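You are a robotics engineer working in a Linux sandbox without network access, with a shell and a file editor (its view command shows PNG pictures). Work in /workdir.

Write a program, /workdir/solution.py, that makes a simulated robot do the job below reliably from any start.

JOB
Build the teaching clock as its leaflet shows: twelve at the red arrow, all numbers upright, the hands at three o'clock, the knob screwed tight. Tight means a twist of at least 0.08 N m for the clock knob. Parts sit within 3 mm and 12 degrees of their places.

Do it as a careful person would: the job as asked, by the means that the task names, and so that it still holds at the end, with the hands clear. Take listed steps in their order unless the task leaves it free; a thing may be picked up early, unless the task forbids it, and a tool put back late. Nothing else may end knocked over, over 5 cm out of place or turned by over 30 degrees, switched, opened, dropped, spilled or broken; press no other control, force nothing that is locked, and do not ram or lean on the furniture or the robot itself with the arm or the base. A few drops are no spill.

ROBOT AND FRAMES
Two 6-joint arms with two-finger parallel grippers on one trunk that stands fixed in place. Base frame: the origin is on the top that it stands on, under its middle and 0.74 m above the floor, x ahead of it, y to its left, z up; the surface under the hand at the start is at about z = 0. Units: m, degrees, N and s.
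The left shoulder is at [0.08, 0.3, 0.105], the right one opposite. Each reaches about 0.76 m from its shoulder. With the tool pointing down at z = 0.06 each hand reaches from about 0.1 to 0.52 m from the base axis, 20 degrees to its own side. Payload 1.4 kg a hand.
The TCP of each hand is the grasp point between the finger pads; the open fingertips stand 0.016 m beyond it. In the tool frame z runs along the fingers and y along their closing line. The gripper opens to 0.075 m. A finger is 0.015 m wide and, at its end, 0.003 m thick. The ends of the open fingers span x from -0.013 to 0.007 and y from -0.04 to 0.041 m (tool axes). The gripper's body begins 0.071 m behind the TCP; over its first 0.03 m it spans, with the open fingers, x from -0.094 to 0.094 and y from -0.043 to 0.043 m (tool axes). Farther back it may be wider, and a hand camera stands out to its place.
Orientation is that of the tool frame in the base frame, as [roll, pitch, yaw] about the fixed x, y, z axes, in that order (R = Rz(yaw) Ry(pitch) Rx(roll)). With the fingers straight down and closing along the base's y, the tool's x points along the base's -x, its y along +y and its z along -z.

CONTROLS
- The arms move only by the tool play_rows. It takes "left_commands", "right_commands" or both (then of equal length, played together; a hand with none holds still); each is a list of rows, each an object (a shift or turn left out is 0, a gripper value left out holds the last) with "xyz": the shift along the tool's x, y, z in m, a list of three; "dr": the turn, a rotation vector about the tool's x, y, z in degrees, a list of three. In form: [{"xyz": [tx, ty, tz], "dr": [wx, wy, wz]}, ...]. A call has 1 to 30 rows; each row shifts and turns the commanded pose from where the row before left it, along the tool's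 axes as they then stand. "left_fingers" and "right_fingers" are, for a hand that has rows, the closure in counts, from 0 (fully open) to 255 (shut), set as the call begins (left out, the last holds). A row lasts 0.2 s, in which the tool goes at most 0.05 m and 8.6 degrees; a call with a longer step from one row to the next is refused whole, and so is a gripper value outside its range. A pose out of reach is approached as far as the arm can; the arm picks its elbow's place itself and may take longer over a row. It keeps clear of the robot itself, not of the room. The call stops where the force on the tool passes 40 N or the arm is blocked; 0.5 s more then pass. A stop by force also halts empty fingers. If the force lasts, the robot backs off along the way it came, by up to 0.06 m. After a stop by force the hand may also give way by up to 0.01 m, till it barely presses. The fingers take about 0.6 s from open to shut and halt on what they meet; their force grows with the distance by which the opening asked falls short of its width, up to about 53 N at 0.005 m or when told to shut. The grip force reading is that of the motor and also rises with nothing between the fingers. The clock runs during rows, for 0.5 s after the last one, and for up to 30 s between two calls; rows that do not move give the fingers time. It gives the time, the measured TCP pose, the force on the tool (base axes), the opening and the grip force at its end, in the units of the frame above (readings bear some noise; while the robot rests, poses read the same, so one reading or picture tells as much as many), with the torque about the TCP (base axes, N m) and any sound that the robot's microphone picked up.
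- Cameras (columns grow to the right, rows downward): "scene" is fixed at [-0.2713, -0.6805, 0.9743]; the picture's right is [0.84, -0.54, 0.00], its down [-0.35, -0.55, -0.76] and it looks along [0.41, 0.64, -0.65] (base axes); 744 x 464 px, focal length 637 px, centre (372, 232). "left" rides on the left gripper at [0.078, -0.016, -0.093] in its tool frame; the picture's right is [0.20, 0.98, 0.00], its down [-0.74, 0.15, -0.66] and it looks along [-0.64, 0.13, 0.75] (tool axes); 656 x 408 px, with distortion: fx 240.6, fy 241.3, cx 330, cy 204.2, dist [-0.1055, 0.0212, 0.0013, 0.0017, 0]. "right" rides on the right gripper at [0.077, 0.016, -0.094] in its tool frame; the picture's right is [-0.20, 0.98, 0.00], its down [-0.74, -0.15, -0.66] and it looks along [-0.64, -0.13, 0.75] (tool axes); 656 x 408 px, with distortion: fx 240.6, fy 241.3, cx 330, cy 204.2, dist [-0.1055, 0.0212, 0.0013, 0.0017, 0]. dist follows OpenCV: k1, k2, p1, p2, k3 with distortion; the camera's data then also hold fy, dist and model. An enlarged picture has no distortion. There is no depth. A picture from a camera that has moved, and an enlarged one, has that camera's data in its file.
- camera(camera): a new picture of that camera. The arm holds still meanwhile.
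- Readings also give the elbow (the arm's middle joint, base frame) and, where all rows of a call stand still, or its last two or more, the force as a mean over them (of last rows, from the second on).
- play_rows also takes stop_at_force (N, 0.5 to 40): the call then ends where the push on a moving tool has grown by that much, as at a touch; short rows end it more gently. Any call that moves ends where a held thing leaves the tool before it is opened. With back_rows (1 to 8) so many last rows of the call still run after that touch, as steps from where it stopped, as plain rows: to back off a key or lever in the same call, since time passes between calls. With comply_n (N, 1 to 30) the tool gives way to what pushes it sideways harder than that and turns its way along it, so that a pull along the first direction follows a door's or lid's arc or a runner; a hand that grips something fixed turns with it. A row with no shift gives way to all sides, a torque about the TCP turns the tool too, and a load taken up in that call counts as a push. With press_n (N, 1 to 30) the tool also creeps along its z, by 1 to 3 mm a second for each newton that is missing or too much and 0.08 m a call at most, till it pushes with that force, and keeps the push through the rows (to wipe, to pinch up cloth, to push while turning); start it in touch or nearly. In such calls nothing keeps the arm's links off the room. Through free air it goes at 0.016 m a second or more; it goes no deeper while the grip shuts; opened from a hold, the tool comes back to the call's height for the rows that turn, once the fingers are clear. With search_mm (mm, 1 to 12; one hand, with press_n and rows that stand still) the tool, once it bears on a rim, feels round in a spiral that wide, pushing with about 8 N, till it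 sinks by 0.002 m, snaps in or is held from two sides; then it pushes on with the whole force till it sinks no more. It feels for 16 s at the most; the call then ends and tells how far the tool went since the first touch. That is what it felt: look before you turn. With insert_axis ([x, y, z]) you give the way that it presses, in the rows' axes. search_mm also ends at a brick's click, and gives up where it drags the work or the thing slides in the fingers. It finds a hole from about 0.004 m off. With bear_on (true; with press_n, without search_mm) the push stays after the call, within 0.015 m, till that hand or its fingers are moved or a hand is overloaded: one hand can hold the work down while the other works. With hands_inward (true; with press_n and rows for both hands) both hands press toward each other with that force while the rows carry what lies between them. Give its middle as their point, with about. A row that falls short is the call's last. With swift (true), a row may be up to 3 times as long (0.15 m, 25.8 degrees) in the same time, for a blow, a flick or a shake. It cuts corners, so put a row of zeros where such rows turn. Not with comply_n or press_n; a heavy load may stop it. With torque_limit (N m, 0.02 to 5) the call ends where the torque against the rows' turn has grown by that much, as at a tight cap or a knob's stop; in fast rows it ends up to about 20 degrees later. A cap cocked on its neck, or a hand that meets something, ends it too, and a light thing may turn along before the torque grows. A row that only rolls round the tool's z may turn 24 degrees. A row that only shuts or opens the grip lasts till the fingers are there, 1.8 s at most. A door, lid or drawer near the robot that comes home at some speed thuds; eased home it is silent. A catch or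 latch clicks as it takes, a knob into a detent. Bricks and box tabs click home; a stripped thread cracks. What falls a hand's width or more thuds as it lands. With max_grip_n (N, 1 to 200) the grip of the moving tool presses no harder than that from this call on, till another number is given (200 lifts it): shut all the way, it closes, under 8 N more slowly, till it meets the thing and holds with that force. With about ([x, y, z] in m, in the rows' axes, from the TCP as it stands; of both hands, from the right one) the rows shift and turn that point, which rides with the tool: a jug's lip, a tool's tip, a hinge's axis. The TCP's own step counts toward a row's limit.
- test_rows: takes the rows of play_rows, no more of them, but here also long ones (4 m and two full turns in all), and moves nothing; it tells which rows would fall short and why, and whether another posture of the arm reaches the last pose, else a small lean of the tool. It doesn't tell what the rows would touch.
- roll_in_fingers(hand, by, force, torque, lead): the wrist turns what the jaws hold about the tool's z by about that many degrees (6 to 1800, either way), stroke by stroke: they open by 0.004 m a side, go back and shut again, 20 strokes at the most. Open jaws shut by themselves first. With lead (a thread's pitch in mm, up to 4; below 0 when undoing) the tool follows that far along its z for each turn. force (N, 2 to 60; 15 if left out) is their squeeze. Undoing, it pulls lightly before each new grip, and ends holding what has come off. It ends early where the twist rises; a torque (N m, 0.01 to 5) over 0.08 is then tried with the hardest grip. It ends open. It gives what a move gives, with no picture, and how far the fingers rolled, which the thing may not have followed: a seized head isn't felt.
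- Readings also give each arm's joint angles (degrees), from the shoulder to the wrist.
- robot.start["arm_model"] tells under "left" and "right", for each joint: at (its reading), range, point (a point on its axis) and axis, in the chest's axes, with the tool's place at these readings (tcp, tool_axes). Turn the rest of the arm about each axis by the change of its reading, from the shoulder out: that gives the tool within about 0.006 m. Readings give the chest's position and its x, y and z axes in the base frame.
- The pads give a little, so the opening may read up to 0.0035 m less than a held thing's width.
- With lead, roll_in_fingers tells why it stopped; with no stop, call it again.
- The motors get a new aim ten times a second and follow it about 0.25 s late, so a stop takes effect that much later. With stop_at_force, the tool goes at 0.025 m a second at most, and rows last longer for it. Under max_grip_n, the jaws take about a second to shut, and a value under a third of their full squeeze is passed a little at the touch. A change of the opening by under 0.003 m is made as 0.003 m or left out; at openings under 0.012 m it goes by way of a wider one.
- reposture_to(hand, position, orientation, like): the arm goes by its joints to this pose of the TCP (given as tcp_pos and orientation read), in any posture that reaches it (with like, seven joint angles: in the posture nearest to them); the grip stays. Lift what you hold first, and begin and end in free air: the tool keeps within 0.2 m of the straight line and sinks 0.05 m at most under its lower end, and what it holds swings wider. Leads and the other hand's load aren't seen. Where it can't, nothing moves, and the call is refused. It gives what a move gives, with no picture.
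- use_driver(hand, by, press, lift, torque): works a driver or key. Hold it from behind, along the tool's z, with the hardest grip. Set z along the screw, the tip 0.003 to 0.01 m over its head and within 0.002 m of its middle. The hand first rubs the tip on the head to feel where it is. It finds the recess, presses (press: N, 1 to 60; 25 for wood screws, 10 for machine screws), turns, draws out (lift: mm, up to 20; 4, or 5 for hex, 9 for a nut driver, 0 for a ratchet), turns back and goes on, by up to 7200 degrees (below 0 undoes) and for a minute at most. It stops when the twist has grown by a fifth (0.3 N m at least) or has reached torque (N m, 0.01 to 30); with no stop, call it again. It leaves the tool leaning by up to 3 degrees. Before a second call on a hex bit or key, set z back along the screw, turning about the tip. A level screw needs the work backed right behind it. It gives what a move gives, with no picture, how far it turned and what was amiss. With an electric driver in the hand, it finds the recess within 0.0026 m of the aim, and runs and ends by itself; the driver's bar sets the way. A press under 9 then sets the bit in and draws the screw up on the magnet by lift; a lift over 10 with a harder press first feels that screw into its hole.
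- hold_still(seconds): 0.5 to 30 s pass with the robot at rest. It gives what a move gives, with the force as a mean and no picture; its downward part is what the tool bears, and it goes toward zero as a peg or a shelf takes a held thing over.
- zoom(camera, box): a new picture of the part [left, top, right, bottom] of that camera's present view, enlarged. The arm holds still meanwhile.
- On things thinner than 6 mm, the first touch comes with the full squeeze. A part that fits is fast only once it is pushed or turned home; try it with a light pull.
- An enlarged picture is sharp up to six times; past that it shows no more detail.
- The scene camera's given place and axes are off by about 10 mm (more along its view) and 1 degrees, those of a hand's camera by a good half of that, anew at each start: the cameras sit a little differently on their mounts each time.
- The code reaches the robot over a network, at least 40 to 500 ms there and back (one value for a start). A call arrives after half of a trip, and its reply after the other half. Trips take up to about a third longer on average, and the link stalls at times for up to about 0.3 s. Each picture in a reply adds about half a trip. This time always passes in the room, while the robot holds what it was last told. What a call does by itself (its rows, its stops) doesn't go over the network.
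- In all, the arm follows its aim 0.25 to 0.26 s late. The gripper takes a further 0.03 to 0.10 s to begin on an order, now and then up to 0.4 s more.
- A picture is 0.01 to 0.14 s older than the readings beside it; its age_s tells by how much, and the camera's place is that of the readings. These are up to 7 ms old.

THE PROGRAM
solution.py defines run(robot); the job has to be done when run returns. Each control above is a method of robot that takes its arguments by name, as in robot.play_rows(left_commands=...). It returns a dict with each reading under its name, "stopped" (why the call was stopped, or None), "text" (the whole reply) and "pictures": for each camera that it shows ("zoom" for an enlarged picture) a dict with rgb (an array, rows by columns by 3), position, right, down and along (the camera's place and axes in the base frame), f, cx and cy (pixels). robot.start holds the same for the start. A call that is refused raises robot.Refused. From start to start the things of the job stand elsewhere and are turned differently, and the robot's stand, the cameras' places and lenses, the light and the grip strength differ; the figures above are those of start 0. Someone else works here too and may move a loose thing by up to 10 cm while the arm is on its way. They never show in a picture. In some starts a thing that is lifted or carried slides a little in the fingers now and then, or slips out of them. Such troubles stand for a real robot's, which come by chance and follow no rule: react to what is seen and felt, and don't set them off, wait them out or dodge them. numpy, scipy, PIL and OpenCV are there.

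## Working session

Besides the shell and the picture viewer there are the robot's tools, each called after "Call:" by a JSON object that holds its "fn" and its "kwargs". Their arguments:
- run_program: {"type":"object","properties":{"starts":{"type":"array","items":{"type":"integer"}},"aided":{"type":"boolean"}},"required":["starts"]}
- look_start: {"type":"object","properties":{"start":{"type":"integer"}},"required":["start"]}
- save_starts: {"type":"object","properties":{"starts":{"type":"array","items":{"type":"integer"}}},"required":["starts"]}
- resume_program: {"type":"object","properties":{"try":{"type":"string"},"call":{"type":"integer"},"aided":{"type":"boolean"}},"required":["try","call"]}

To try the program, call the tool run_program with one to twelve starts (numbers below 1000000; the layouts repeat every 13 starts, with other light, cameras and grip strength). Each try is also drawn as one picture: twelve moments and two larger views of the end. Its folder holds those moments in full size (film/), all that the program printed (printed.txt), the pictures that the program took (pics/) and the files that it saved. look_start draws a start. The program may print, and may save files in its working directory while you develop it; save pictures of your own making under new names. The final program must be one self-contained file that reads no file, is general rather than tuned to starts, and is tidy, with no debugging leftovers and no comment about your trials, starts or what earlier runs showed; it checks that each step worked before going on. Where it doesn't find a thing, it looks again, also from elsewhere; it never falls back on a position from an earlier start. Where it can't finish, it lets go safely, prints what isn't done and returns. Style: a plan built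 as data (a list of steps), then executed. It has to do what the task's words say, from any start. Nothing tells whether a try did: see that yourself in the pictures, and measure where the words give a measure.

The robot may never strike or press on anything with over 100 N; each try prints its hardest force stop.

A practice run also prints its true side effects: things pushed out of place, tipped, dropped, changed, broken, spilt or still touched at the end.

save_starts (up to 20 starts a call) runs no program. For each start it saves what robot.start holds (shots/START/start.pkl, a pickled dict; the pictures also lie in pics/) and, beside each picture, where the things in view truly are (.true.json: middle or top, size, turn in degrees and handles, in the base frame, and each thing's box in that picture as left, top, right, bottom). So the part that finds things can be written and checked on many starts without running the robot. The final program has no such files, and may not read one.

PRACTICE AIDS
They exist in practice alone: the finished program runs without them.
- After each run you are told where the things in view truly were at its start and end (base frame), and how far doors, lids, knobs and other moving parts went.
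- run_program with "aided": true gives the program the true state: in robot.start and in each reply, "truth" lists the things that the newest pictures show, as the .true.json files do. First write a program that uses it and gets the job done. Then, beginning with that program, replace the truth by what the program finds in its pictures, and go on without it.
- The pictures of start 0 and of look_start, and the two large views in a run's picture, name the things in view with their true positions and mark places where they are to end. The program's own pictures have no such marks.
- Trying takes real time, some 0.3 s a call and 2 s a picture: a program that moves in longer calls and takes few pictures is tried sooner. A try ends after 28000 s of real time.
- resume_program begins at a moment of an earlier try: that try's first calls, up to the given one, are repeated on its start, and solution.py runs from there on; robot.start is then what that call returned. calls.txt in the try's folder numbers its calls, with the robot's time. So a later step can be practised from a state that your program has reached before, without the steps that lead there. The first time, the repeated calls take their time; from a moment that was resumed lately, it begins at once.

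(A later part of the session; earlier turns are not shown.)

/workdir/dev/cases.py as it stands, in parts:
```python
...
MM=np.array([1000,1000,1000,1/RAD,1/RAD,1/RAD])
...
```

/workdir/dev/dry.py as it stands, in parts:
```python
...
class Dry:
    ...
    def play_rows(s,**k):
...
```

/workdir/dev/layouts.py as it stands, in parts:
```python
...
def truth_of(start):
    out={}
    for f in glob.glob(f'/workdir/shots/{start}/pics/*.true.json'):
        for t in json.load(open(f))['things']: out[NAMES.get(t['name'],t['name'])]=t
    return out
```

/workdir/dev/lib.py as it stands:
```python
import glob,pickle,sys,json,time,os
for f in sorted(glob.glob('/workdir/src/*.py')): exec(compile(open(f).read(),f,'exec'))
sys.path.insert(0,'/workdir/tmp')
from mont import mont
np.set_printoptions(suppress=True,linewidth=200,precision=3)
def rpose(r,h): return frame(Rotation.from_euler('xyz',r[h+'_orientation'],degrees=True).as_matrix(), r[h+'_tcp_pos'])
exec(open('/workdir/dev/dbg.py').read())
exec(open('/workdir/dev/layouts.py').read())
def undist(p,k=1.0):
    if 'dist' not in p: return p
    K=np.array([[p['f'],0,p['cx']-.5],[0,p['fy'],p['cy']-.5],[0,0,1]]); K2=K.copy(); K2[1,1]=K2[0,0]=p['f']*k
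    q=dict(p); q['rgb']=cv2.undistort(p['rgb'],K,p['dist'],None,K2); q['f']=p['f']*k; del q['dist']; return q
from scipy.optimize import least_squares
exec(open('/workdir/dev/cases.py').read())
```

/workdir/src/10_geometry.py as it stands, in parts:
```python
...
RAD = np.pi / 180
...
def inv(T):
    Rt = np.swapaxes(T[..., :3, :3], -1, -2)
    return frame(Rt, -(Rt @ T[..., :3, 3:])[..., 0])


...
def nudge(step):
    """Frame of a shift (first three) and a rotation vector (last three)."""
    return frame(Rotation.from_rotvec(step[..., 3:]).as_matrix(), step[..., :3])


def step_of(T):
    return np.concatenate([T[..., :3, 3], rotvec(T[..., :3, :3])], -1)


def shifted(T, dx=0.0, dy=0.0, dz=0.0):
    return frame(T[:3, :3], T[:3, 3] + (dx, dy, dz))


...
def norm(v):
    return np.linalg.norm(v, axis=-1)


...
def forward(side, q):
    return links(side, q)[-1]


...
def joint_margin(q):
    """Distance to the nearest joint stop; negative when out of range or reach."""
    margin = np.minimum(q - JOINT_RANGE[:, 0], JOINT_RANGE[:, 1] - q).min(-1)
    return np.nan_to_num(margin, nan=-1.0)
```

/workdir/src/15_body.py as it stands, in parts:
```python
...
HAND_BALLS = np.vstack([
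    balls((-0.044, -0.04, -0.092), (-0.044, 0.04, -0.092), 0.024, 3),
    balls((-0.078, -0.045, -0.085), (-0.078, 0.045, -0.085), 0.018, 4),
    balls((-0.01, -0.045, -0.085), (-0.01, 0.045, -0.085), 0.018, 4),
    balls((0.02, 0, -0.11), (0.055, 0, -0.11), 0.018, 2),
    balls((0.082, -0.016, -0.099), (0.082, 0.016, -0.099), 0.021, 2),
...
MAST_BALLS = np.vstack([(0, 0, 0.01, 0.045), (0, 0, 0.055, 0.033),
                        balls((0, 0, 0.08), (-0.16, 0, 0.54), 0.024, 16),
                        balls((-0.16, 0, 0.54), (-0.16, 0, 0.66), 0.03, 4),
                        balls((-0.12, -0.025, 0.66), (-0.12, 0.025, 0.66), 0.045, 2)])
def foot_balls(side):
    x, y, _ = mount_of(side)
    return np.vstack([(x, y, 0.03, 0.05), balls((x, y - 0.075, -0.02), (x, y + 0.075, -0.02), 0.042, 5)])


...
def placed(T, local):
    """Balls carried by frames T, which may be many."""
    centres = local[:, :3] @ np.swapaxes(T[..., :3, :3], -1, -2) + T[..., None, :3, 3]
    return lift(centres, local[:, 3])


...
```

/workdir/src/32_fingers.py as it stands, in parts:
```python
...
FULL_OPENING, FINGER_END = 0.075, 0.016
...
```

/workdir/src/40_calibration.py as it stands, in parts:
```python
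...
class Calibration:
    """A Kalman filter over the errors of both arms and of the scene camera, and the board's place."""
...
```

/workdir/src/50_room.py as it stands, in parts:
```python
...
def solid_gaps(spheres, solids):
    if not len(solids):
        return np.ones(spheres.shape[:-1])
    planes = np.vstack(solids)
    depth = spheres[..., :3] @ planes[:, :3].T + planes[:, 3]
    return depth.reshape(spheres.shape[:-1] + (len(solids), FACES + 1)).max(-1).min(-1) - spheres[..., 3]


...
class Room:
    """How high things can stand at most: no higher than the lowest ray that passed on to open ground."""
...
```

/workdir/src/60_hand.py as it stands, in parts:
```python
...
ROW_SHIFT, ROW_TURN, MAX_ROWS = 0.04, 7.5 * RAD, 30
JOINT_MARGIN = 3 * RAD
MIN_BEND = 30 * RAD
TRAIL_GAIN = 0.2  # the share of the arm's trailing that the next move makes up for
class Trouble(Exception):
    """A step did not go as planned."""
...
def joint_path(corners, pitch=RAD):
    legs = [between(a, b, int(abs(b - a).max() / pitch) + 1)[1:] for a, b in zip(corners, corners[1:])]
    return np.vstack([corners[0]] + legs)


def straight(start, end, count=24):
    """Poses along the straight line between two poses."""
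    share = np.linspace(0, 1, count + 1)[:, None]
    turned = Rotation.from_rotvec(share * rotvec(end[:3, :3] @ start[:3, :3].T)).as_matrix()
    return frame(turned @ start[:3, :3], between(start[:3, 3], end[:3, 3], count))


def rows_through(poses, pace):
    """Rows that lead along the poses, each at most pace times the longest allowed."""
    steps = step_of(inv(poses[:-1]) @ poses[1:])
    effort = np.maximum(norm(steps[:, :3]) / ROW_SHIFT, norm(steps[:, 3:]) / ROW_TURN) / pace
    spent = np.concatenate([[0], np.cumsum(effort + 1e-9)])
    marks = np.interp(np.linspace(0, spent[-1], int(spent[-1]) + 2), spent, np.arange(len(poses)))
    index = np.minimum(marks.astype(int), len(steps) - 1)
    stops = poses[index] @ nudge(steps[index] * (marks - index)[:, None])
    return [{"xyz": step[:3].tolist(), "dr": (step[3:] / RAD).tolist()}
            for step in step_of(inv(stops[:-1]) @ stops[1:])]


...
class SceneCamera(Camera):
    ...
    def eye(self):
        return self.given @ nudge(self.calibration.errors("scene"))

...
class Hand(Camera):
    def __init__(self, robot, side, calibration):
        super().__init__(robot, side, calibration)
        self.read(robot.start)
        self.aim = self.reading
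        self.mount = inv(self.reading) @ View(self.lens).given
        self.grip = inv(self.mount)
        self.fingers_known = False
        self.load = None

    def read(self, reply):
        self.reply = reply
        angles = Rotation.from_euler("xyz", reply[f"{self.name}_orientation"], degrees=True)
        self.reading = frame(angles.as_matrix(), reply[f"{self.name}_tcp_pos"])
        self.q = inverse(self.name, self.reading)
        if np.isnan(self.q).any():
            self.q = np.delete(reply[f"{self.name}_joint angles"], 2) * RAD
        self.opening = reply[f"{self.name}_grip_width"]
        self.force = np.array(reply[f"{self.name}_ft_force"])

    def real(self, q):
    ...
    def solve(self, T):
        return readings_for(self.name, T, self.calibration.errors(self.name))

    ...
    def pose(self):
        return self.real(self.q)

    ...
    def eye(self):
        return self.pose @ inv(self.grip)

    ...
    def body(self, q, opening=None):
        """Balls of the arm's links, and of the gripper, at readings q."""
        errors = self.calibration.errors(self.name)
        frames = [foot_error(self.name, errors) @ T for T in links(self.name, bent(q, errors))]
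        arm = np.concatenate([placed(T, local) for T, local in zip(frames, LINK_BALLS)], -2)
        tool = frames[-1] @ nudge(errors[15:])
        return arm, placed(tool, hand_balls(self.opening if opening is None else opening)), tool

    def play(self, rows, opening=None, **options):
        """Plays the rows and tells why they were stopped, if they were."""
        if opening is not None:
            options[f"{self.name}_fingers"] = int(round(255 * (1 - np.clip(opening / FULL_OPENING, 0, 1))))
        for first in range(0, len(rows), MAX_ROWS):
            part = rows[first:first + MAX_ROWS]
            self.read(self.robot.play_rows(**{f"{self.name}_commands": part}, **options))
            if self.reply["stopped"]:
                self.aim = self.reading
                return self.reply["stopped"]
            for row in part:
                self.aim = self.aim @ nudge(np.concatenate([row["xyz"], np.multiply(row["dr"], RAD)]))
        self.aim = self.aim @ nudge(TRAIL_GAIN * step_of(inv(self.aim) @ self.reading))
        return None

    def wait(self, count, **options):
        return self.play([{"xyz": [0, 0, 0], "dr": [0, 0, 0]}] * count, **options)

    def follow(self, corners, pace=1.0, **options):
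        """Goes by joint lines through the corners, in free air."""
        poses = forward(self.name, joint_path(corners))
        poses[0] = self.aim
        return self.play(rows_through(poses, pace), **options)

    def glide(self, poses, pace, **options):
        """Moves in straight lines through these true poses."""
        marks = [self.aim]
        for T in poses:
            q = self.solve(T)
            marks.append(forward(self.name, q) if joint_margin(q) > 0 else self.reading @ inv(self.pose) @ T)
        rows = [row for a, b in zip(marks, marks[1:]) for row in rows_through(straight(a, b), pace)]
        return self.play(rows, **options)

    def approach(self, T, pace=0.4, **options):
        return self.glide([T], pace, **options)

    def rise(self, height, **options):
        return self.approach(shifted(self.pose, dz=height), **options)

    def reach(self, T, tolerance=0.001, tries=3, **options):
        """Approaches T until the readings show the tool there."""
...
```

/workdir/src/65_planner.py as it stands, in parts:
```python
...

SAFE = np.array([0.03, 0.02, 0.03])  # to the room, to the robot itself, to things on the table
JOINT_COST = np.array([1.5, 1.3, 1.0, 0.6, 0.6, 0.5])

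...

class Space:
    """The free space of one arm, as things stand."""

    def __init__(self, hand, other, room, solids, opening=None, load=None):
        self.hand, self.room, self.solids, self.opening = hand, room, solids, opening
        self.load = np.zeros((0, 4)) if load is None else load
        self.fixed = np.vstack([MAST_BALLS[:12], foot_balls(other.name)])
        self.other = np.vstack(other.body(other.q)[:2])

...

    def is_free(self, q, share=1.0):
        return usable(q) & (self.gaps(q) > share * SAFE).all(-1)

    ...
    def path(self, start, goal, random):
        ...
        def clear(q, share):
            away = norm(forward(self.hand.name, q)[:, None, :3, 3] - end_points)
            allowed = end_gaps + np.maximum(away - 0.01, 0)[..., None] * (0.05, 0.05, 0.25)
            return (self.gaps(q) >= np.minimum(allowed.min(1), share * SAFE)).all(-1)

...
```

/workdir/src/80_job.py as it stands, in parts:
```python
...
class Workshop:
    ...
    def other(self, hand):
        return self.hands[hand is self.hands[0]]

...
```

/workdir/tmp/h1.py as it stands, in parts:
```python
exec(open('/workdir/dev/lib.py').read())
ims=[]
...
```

```bash
cd /workdir; cat dev/layouts.py dev/dbg.py dev/cases.py tmp/mont.py; cat > tmp/lay.py <<'E'
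exec(open('/workdir/dev/lib.py').read())
for n in (0,1,2,3,4,5,6,7,8,22,10,11,12):
    t=truth_of(n); print(n, ' '.join(f"{k.replace('number ','').replace(' block','').replace('clock ','')[:6]}({v['centre'][0]*100:.0f},{v['centre'][1]*100:.0f})" for k,v in t.items()))
E
python tmp/lay.py; ls shots/0/pics; ls runs
```

```text
import json,glob
NAMES={f'number {w} block':i+1 for i,w in enumerate('one two three four five six seven eight nine ten eleven twelve'.split())}
NAMES.update({'hour hand':'hour','minute hand':'minute','clock knob':'knob','clock board':'board'})
def truth_of(start):
    out={}
    for f in glob.glob(f'/workdir/shots/{start}/pics/*.true.json'):
        for t in json.load(open(f))['things']: out[NAMES.get(t['name'],t['name'])]=t
    return out
def draw_model(view,T,model,reach=0.001,im=None,zoom=1):
    if im is None:
        im=np.clip(view.rgb[...,::-1],0,255).astype(np.uint8).copy(); im[view.hidden>0]=im[view.hidden>0]//2+np.uint8([60,0,60])
        if zoom!=1: im=cv2.resize(im,None,fx=zoom,fy=zoom,interpolation=cv2.INTER_CUBIC)
    for e in model(inv(T)[:3,3],reach):
        if not len(e.points): continue
        f=find_edges(view,T,e,reach)
        if not f: continue
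        uv=view.pixels(apply(T,f['points'])); miss=f['at']-(uv*f['across']).sum(1)
        for p,g,m,a,s,nz in zip(uv,f['good'],miss,f['across'],f['scale'],f['noise']):
            p=(p+a*e.bulge*s+0.5)*zoom-0.5
            cv2.circle(im,(int(round(p[0]*16)),int(round(p[1]*16))),16,(0,255,0) if g and abs(m)<3*nz else ((0,255,255) if g else (0,0,255)),-1,cv2.LINE_AA,4)
    return im
BYNAME={s.name:s for s in SHAPES}
def load_cases(run):
    d=glob.glob(f'/workdir/runs/{run}*')[0]; files=sorted(glob.glob(d+'/pics/*_zoom.png'))
    cs=pickle.load(open(d+'/cases.pkl','rb'))
    for c in cs: c['file']=files[c['zoom']]; c['run']=d; c['shape']=BYNAME.get(c.get('shape'))
    return cs
def case_view(c):
    j=json.load(open(c['file'][:-4]+'.json')); j['rgb']=cv2.imread(c['file'])[...,::-1]
    v=View(j,c['balance']); v.pose=c['pose']; v.hidden=cv2.imdecode(c['hidden'],0); return v
MM=np.array([1000,1000,1000,1/RAD,1/RAD,1/RAD])
def crop(im,v,T,shape,size=320,pad=1.5):
    uv=v.pixels(apply(T,shape.middle)); r=int(pad*shape.radius*v.f/apply(T,shape.middle)[2]); k=im.shape[1]/v.size[0]
    return cv2.resize(cv2.getRectSubPix(im,(int(2*r*k),int(2*r*k)),tuple(map(float,uv*k))),(size,size),interpolation=cv2.INTER_AREA)
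import cv2,sys,numpy as np
def mont(ims,cols,out,scale=1.0):
    ims=[cv2.imread(x) if isinstance(x,str) else x for x in ims]
    H=max(i.shape[0] for i in ims);W=max(i.shape[1] for i in ims)
    ims=[cv2.copyMakeBorder(i,0,H-i.shape[0],0,W-i.shape[1],0) for i in ims]
    while len(ims)%cols: ims.append(ims[0]*0)
    M=np.vstack([np.hstack(ims[k:k+cols]) for k in range(0,len(ims),cols)])
    if scale!=1: M=cv2.resize(M,None,fx=scale,fy=scale,interpolation=cv2.INTER_AREA)
    cv2.imwrite(out,M)
if __name__=='__main__': mont(sys.argv[3:],int(sys.argv[1]),'/workdir/tmp/a.png',float(sys.argv[2]))
000_left.json
000_left.png
000_left.true.json
000_right.json
000_right.png
000_right.true.json
000_scene.json
000_scene.png
000_scene.true.json
002_start1
003_start0
004_start0
006_start0
007_start0
008_start3
009_start11
009_start3
010_start11
010_start3
011_start11
011_start3
012_start11
013_start11
014_start11
015_start3
016_start3Traceback (most recent call last):
  File "/workdir/tmp/lay.py", line 3, in <module>
    t=truth_of(n); print(n, ' '.join(f"{k.replace('number ','').replace(' block','').replace('clock ','')[:6]}({v['centre'][0]*100:.0f},{v['centre'][1]*100:.0f})" for k,v in t.items()))
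                            ~~~~~~~~^^^^^^^^^^^^^^^^^^^^^^^^^^^^^^^^^^^^^^^^^^^^^^^^^^^^^^^^^^^^^^^^^^^^^^^^^^^^^^^^^^^^^^^^^^^^^^^^^^^^^^^^^^^^^^^^^^^^^^^^^^^^^^^^^^^^^^^^^^^^^^^^^^^^
  File "/workdir/tmp/lay.py", line 3, in <genexpr>
    t=truth_of(n); print(n, ' '.join(f"{k.replace('number ','').replace(' block','').replace('clock ','')[:6]}({v['centre'][0]*100:.0f},{v['centre'][1]*100:.0f})" for k,v in t.items()))
                                        ^^^^^^^^^
AttributeError: 'int' object has no attribute 'replace'
```

View /workdir/start0/pics/000_scene.png

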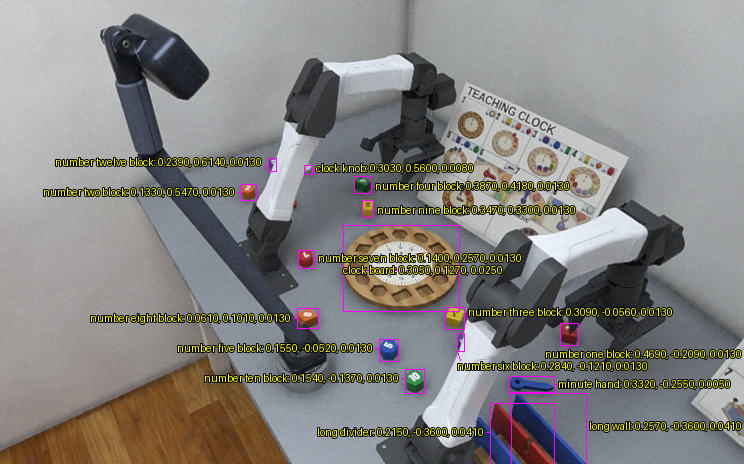

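```bash
cd /workdir; cat > tmp/lay.py <<'E'
exec(open('/workdir/dev/lib.py').read())
for n in (0,1,2,3,4,5,6,7,8,22,10,11,12):
    t=truth_of(n); print(n, ' '.join(f"{str(k)[:6]}({v['centre'][0]*100:.0f},{v['centre'][1]*100:.0f})" for k,v in sorted(t.items(),key=lambda a:str(a[0]).zfill(2))))
E
python tmp/lay.py; python tmp/mont.py 4 0.5 $(for n in 1 2 3 4 5 6 7 8 22 10 11 12; do echo shots/$n/pics/000_scene.png; done)
```

```text
0 1(47,-21) 2(13,55) 3(31,-6) 4(39,42) 5(16,-5) 6(28,-12) 7(14,26) 8(6,10) 9(35,33) 10(15,-14) 12(24,61) board(30,13) knob(30,56) long d(22,-36) long w(26,-36) minute(33,-26)
1 1(7,-10) 2(10,18) 3(43,-17) 4(19,57) 5(17,-3) 6(35,-1) 7(36,62) 8(13,6) 9(38,38) 10(43,-2) 11(20,42) 12(17,49) board(37,18) hour(14,42) knob(32,50) minute(27,-14)
2 1(13,2) 2(68,29) 3(14,-18) 4(34,35) 5(18,-0) 6(15,-5) 7(58,23) 8(26,-5) 9(47,36) 10(27,31) 11(44,30) 12(50,46) board(38,12) hour(40,49) knob(44,42) minute(8,-8)
3 1(35,-17) 2(50,38) 3(15,-12) 4(40,37) 5(11,19) 6(11,5) 7(46,52) 8(32,-6) 9(26,42) 10(44,-11) 11(31,49) 12(25,61) board(35,15) hour(12,41) knob(30,35) minute(25,-13)
4 1(63,-26) 2(18,-26) 3(64,16) 4(21,-18) 5(45,-18) 6(70,4) 7(10,-14) 8(66,-8) 9(21,2) 10(33,-17) 11(2,-14) 12(9,2) board(42,8) hour(21,-7) knob(21,20) minute(78,8)
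5 1(32,14) 2(38,65) 3(22,20) 4(26,75) 5(48,20) 6(44,6) 7(28,57) 8(32,21) 9(4,44) 10(36,-2) 11(50,51) 12(37,58) board(29,38) hour(9,55) knob(38,81) minute(24,1)
6 1(16,26) 2(12,46) 3(44,13) 4(7,67) 5(14,7) 6(32,20) 7(26,71) 8(26,16) 9(45,66) 10(15,36) 11(19,80) 12(27,64) board(35,38) hour(19,56) knob(30,55) minute(29,6)
7 1(2,13) 2(46,40) 3(4,-12) 4(62,38) 5(-5,8) 6(13,22) 7(16,28) 8(21,-1) 9(31,58) 10(15,6) 11(47,29) board(31,16) hour(24,50) knob(34,36) minute(10,-5) teachi(59,6)
8 1(6,-10) 2(12,11) 3(38,-2) 4(24,46) 5(18,27) 6(9,1) 8(46,-7) 9(26,56) 10(31,-2) 11(49,35) 12(36,44) board(36,17) hour(25,37) knob(43,37) long w(31,-31) minute(15,-12)
22 1(28,13) 2(74,-4) 3(16,13) 4(45,14) 5(17,-12) 6(36,13) 7(60,7) 8(8,-3) 9(79,8) 10(23,21) 11(43,23) 12(55,26) board(34,-8) hour(55,18) knob(57,-1) minute(3,10)
10 1(15,-2) 2(28,31) 3(40,-20) 4(18,36) 5(43,-26) 7(27,44) 8(4,-12) 9(37,16) 10(49,-23) 11(33,26) 12(11,9) board(34,-1) hour(22,19) knob(54,32) long w(31,-51) minute(21,-26)
11 1(17,-4) 2(41,55) 3(33,-9) 4(36,50) 5(25,-9) 6(49,-18) 7(49,43) 8(11,-12) 9(51,33) 10(53,-8) 11(38,36) 12(8,55) board(30,16) hour(16,53) knob(26,46) minute(22,-17)
12 1(26,-5) 2(16,26) 3(46,1) 4(44,44) 5(13,17) 6(6,-7) 8(45,-7) 9(31,53) 10(47,-16) 11(21,45) board(34,18) hour(32,43) knob(51,53) long d(26,-31) long w(31,-31) minute(22,-13)
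```

View /workdir/tmp/a.png

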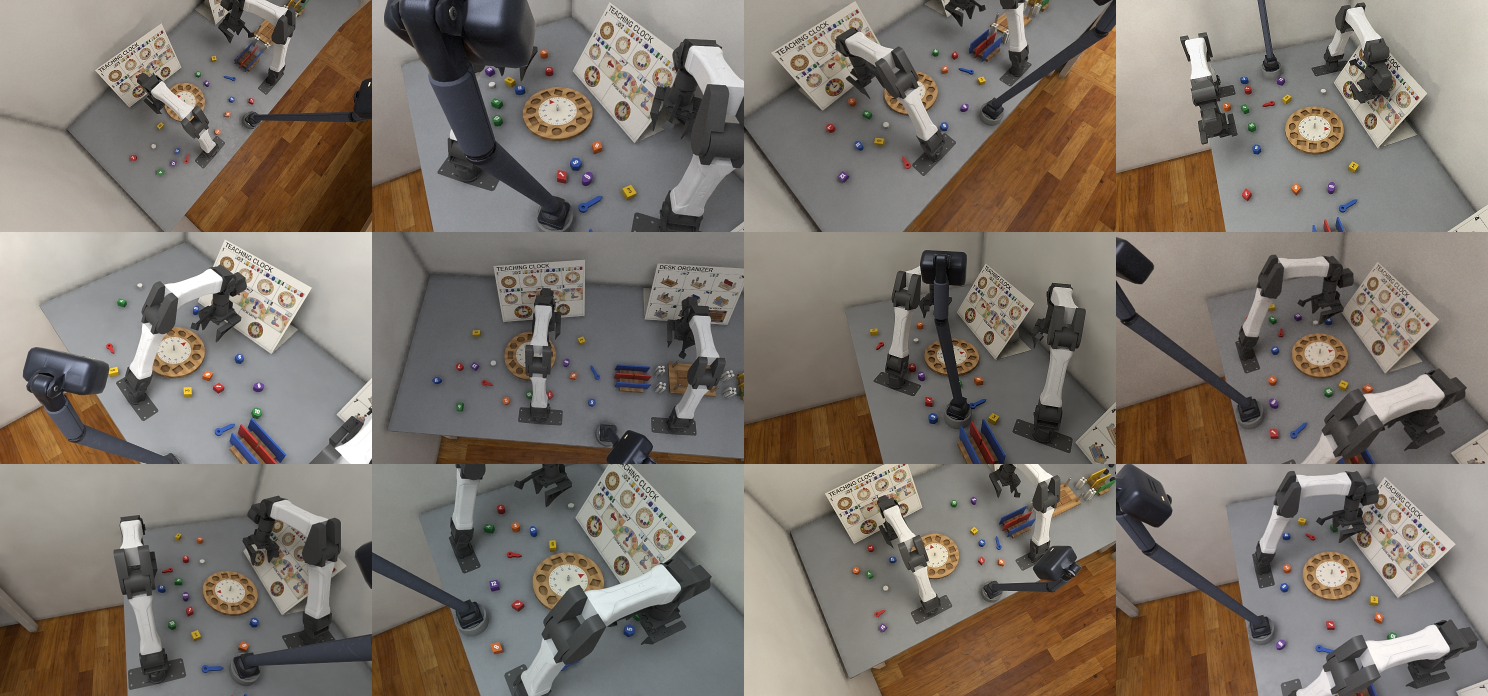

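```bash
cd /workdir; cat > tmp/g.py <<'E'
import pickle,glob,collections,re
c=collections.Counter()
for f in glob.glob('runs/*/log.pkl'):
    try: st,log=pickle.load(open(f,'rb'))
    except Exception as e: continue
    for name,k,d in log:
        if name=='zoom': continue
        for l in d.get('text','').split('\n'):
            if l.strip() and not l.startswith(('left_','right_','clock','chest','truth')): c[re.sub(r'-?\d+\.?\d*','#',l)[:330]]+=1
for l,n in c.most_common(14): print(n,l)
print(log[-1][2].keys())
t=pickle.load(open('runs/016_start3/tests.pkl','rb'))
c=collections.Counter(re.sub(r'-?\d+\.?\d*','#',x[2])[:420] for x in t)
for l,n in c.most_common(4): print(n,l)
E
python tmp/g.py; cat dev/exp2.py dev/exp3.py
```

```text
679 left joints allow a turn about the tool's z of: [#, #]
75 right joints allow a turn about the tool's z of: [#, #]
11 stopped in row # (left hand): the torque grew by the amount asked; the commanded pose is now the measured one
5 stopped in row # (left hand): the force on the tool changed by as much as was asked; the commanded pose now lies on the row's line, as far along as the tool got
4 fingers rolled: #
4 strokes: #
3 left hand out of reach, approached as far as the arm can: row # (row #: joint # at its end (# is at the shoulder); short by # m and # degrees)
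2 left hand out of reach, approached as far as the arm can: row # (row #: the arm would meet the robot's body; short by # m and # degrees)
2 left hand out of reach, approached as far as the arm can: row # (row #: joint #, # at its end (# is at the shoulder); short by # m and # degrees)
1 stopped: the arm has no room for the strokes
dict_keys(['stopped', 'text', 'clock', 'left_tcp_pos', 'left_orientation', 'left_ft_force', 'left_mean force', 'left_wrist_torque', 'left_grip_width', 'left_grasp_force', 'left_joint angles', 'left_elbow', 'right_tcp_pos', 'right_orientation', 'right_ft_force', 'right_mean force', 'right_wrist_torque', 'right_grip_width', 'right_grasp_force', 'right_joint angles', 'right_elbow', "left joints allow a turn about the tool's z of", 'chest position', 'chest axes', 'truth', 'pictures'])
300 every row is in reach
34 left hand would fall short: row #, #, #, #, #, # (row #: the arm would meet the robot's body; short by # m and # degrees; no clear posture reaches the last pose from here)
33 left hand would fall short: row # (row #: the arm would meet the robot's body; short by # m and # degrees; no clear posture reaches the last pose from here; it does with the tool turned by [#, #, #] degrees about the base axes)
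25 left hand would fall short: row #, #, #, #, #, # (row #: the arm would meet the robot's body; short by # m and # degrees; no clear posture reaches the last pose from here; it does with the tool turned by [#, #, #] degrees about the base axes)
def run(robot):
    w,st=restore(robot,'/workdir/runs/011_start11/state.pkl')
    try:
        h=w.hands[st['side']=='right']; h.aim=h.reading; w.seated=[s for s in SHAPES[:-1] if s not in (BLOCKS[5],BLOCKS[9])]
        def look():
            v=w.snap(h,cube(apply(w.board,(0,0,0.04)),0.06)); w.calibration.loosen_board(0.002,RAD); b=w.see_board(v)
            say('TRUTH',[(REC.truth[k]['yaw']) for k in ['board']+SHAPES[-3:] if k in REC.truth])
        z=0.0392
        def pose(yaw,z): return tool_pose(apply(w.board,(0,0,z+0.0205)),yaw)
        def sweep(a,b,za,zb,pace,**k):
            n=int(abs(b-a)/(3*RAD))+2
            q=h.solve(np.array([pose(y,zz) for y,zz in zip(np.linspace(a,b,n),np.linspace(za,zb,n))]))
            P=np.concatenate([h.aim[None],forward(h.name,q)]); return h.play(rows_through(P,pace),**k)
        def yaw_now(): return np.arctan2(-h.pose[1,0],-h.pose[0,0])
        look()
        for lim,g in ((0.1,15),(0.15,15),(0.2,15),(0.25,15),(0.3,25),(0.4,25),(0.6,40),(1.0,40)):
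            h.wait(6,opening=0.0,max_grip_n=g)
            a=yaw_now(); stop=sweep(a,a-20*RAD,z,z,0.15,torque_limit=lim)
            say('STROKE',lim,g,stop and stop[:20],'turned',wrap(a-yaw_now())/RAD,'torque',h.reply[h.name+'_wrist_torque'],h.reply.get('sound')); look()
            h.wait(3,opening=0.036); look()
    except Exception:
        say(traceback.format_exc()); print(REC.text[-1])
    REC.save()
def run(robot):
    r=robot.start
    def R(): return Rotation.from_euler('xyz',r['left_orientation'],degrees=True).as_matrix()
    def tr(tag):
        z=robot.zoom(camera='left',box=[200,80,460,240])
        print(tag,r['left_tcp_pos'],r['clock'],[(t['centre'],t['tilt'],t['yaw']) for t in z['truth'] if t['name'] in('minute hand','clock board')],[l for l in r['text'].split('\n') if l.strip() and not l.startswith(('left_','right_','clock','chest','truth'))])
    def go(d,n,**k): return robot.play_rows(left_commands=[{'xyz':(R().T@np.array(d)/n).tolist()}]*n,**k)
    def search(mm=4): return robot.play_rows(left_commands=[{'xyz':[0,0,0]}]*2,press_n=8,search_mm=mm,insert_axis=(-R()[2]).tolist())
    tr('start'); r=search(); tr('search')
    for d in ((0.003,0),(0,0.003),(-0.004,-0.002)):
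        r=go((0,0,0.028),4); r=go((*d,0),2); tr('up')
        r=go((0,0,-0.028),12,stop_at_force=12); tr('down'); r=search(6); tr('search')
```

```bash
cd /workdir; cat > tmp/g.py <<'E'
exec(open('/workdir/dev/lib.py').read())
for f in sorted(glob.glob('runs/*/log.pkl')):
    try: st,log=pickle.load(open(f,'rb'))
    except Exception as e: continue
    log=[x for x in log if x[0]=='play_rows' and 'left_commands' in x[1]]
    def net(rows):
        T=np.eye(4)
        for r in rows: T=T@nudge(np.r_[r.get('xyz',[0,0,0]),np.array(r.get('dr',[0,0,0]))*RAD])
        return T
    for i,(name,k,d) in enumerate(log[:-1]):
        if 'out of reach' in d['text']:
            print(f[5:16],len(k['left_commands']),d['stopped'],[l for l in d['text'].split('\n') if 'out of reach' in l][0][55:])
            k2,d2=log[i+1][1:]
            print('   next miss if reset',step_of(inv(rpose(d,'left')@net(k2['left_commands']))@rpose(d2,'left'))*MM,'out of reach' in d2['text'])
E
python tmp/g.py
```

```text
009_start3/ 17 None n: row 14 (row 14: joint 6 at its end (1 is at the shoulder); short by 0.004 m and 2.0 degrees)
   next miss if reset [-5.226  3.078  5.619 -0.436  3.95  -1.02 ] True
009_start3/ 3 None n: row 1 (row 1: joint 6 at its end (1 is at the shoulder); short by 0.003 m and 1.0 degrees)
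   next miss if reset [-5.17   2.5    5.765 -0.752  3.035 -1.495] True
009_start3/ 3 None n: row 3 (row 3: joint 6 at its end (1 is at the shoulder); short by 0.003 m and 1.0 degrees)
   next miss if reset [ 8.405 15.875  8.5   -2.771  4.401  1.179] True
009_start3/ 2 None n: row 2 (row 2: joint 4, 6 at its end (1 is at the shoulder); short by 0.013 m and 4.0 degrees)
   next miss if reset [ 0.152  5.791  8.69  -0.994  3.65  -0.458] True
010_start3/ 2 None n: row 2 (row 2: the arm would meet the robot's body; short by 0.005 m and 0.0 degrees)
   next miss if reset [-0.543  0.552 -0.147 -0.246  0.07   0.069] False
011_start3/ 2 None n: row 1 (row 1: the arm would meet the robot's body; short by 0.011 m and 0.0 degrees)
   next miss if reset [-1.506  1.363  1.204 -0.033 -0.117 -0.181] False
```

```bash
cd /workdir; rm -rf src_old; cp -r src src_old
python - <<'E'
import re
p='src/60_hand.py'; s=open(p).read()
s=s.replace('MIN_BEND = 30 * RAD','MIN_BEND = 22 * RAD')
s=s.replace('''def rows_through(poses, pace):''','''def rows_between(poses):
    return [{"xyz": step[:3].tolist(), "dr": (step[3:] / RAD).tolist()}
            for step in step_of(inv(poses[:-1]) @ poses[1:])]


def rows_through(poses, pace):''')
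s=s.replace('''    stops = poses[index] @ nudge(steps[index] * (marks - index)[:, None])
    return [{"xyz": step[:3].tolist(), "dr": (step[3:] / RAD).tolist()}
            for step in step_of(inv(stops[:-1]) @ stops[1:])]
''','''    return rows_between(poses[index] @ nudge(steps[index] * (marks - index)[:, None]))
''')
s=s.replace('''        self.load = None

    def read''','''        self.parked = False
        self.load = None

    def read''')
s=s.replace('''        self.force = np.array(reply[f"{self.name}_ft_force"])
''','''        self.force = np.array(reply[f"{self.name}_ft_force"])
''')
i=s.index('    def play(self, rows')
s=s[:i]+'''    def play(self, rows, opening=None, **options):
        """Plays the rows and tells why they were cut short, if they were."""
        self.parked = False
        if opening is not None:
            options[f"{self.name}_fingers"] = int(round(255 * (1 - np.clip(opening / FULL_OPENING, 0, 1))))
        for first in range(0, len(rows), MAX_ROWS):
            part = rows[first:first + MAX_ROWS]
            self.read(self.robot.play_rows(**{f"{self.name}_commands": part}, **options))
            if self.reply["stopped"] or "out of reach" in self.reply["text"]:
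                self.aim = self.reading
                return self.reply["stopped"] or "out of reach"
            for row in part:
                self.aim = self.aim @ nudge(np.concatenate([row["xyz"], np.multiply(row["dr"], RAD)]))
        self.aim = self.aim @ nudge(TRAIL_GAIN * step_of(inv(self.aim) @ self.reading))
        return None

    def wait(self, count, **options):
        return self.play([{"xyz": [0, 0, 0], "dr": [0, 0, 0]}] * count, **options)

    def press(self, force, **options):
        """Creeps straight down until the tool pushes with that force."""
        self.wait(2, press_n=force, insert_axis=(-self.pose[2, :3]).tolist(), **options)
        self.aim = self.reading

    def poses_along(self, corners):
        poses = forward(self.name, joint_path(corners))
        poses[0] = self.aim
        return poses

    def accepts(self, corners):
        """Whether the robot itself finds nothing against the joint lines through the corners."""
        poses = self.poses_along(corners)
        rows = rows_between(poses[np.linspace(0, len(poses) - 1, MAX_ROWS + 1).astype(int)])
        return "fall short" not in self.robot.test_rows(**{f"{self.name}_commands": rows})["text"]

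    def follow(self, corners, pace=1.0, **options):
        """Goes by joint lines through the corners."""
        return self.play(rows_through(self.poses_along(corners), pace), **options)

    def glide(self, poses, pace, **options):
        """Moves in straight lines through these true poses."""
        marks = [self.aim]
        for T in poses:
            q = self.solve(T)
            marks.append(forward(self.name, q) if joint_margin(q) > 0 else self.reading @ inv(self.pose) @ T)
        rows = [row for a, b in zip(marks, marks[1:]) for row in rows_through(straight(a, b), pace)]
        return self.play(rows, **options)

    def rise(self, height, **options):
        return self.glide([shifted(self.pose, dz=height)], 0.4, **options)

    def reach(self, T, tolerance, pace=0.4, **options):
        """Moves straight to T until the readings show the tool there."""
        for _ in range(3):
            stopped = self.glide([T], pace, **options)
            if stopped:
                raise Trouble(f"the {self.name} arm was stopped: {stopped}")
            miss = step_of(inv(self.pose) @ T)
            if norm(miss[:3]) < tolerance and norm(miss[3:]) < 15 * tolerance:
                return
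        if norm(miss[:3]) > tolerance + 0.004:
            raise Trouble(f"the {self.name} hand does not get to its goal")
'''
open(p,'w').write(s)

p='src/65_planner.py'; s=open(p).read()
s=s.replace('''SAFE = np.array([0.03, 0.02, 0.03])  # to the room, to the robot itself, to things on the table
''','''SAFE = np.array([0.03, 0.02, 0.02, 0.08])  # to the room, to the robot itself, to low things, to the table
WIDENING = np.array([0.05, 0.05, 0.25, 0.4])  # how these gaps grow along the way out of a tight place
''')
a=s.index('class Space:'); b=s.index('    def is_free')
s=s[:a]+'''def guarded_foot(side):
    """The foot, with the room that the robot's own guard keeps round it."""
    spheres = foot_balls(side)
    spheres[0, 3] += 0.028
    spheres[1:, 3] += 0.012
    return spheres


class Space:
    """The free space of one arm, as things stand."""

    def __init__(self, hand, other, room, solids, opening=None, load=None):
        self.hand, self.room, self.solids, self.opening = hand, room, solids, opening
        self.load = np.zeros((0, 4)) if load is None else load
        self.fixed = np.vstack([MAST_BALLS[:12] + (0, 0, 0, 0.008), guarded_foot(other.name)])
        self.other = np.vstack(other.body(other.q, FULL_OPENING)[:2])

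    def gaps(self, q, ignore_other=False):
        """Least distances to the room, to the robot itself, to low things and to the table."""
        valid = np.isfinite(q).all(-1)
        arm, grip, tool = self.hand.body(np.nan_to_num(q), self.opening)
        every = np.concatenate([arm[..., 1:, :], grip, placed(tool, self.load)], -2)
        bulk = arm.shape[-2] - 1 + len(HAND_BALLS)
        robot = self.fixed if ignore_other else np.vstack([self.fixed, self.other])
        to_robot = np.min([gaps(every, robot).min(-1), gaps(grip, guarded_foot(self.hand.name)).min(-1),
                           gaps(grip, arm[..., :9, :]).min(-1) + 0.015], 0)
        height = every[..., 2] - every[..., 3]
        to_things = np.full(height.shape, 0.05)
        to_things[height < 0.11] = solid_gaps(every[height < 0.11], self.solids)
        to_things[..., :bulk] = np.minimum(to_things[..., :bulk], height[..., :bulk]) - 0.004
        found = np.stack([self.room.gaps(every).min(-1), to_robot, to_things.min(-1), height.min(-1)], -1)
        return np.where(valid[..., None], found, -1.0)

'''+s[b:]
s=s.replace("[..., None] * (0.05, 0.05, 0.25)","[..., None] * WIDENING")
open(p,'w').write(s)
E
cat > tmp/v.py <<'E'
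exec(open('/workdir/dev/lib.py').read())
class R: pass
r=R(); r.start=pickle.load(open('/workdir/shots/3/start.pkl','rb'))
cal=Calibration(); h=Hand(r,'left',cal); o=Hand(r,'right',cal)
t=[x for x in pickle.load(open('runs/016_start3/tests.pkl','rb')) if not x[3]]
sp=Space(h,o,Room(),[],0.075)
g=np.array([sp.gaps(x[1])[:,1].min() for x in t]); ok=np.array(['every row' in x[2] for x in t])
for a,b in zip([-1,-.02,-.01,-.005,0,.003,.006,.01,.015,.02],[-.02,-.01,-.005,0,.003,.006,.01,.015,.02,1]):
    m=(g>=a)&(g<b); print(a,b,m.sum(),ok[m].sum())
E
python tmp/v.py
```

```text
-1 -0.02 274 6
-0.02 -0.01 65 6
-0.01 -0.005 25 5
-0.005 0 21 7
0 0.003 14 1
0.003 0.006 18 3
0.006 0.01 22 17
0.01 0.015 25 23
0.015 0.02 21 19
0.02 1 135 133
```

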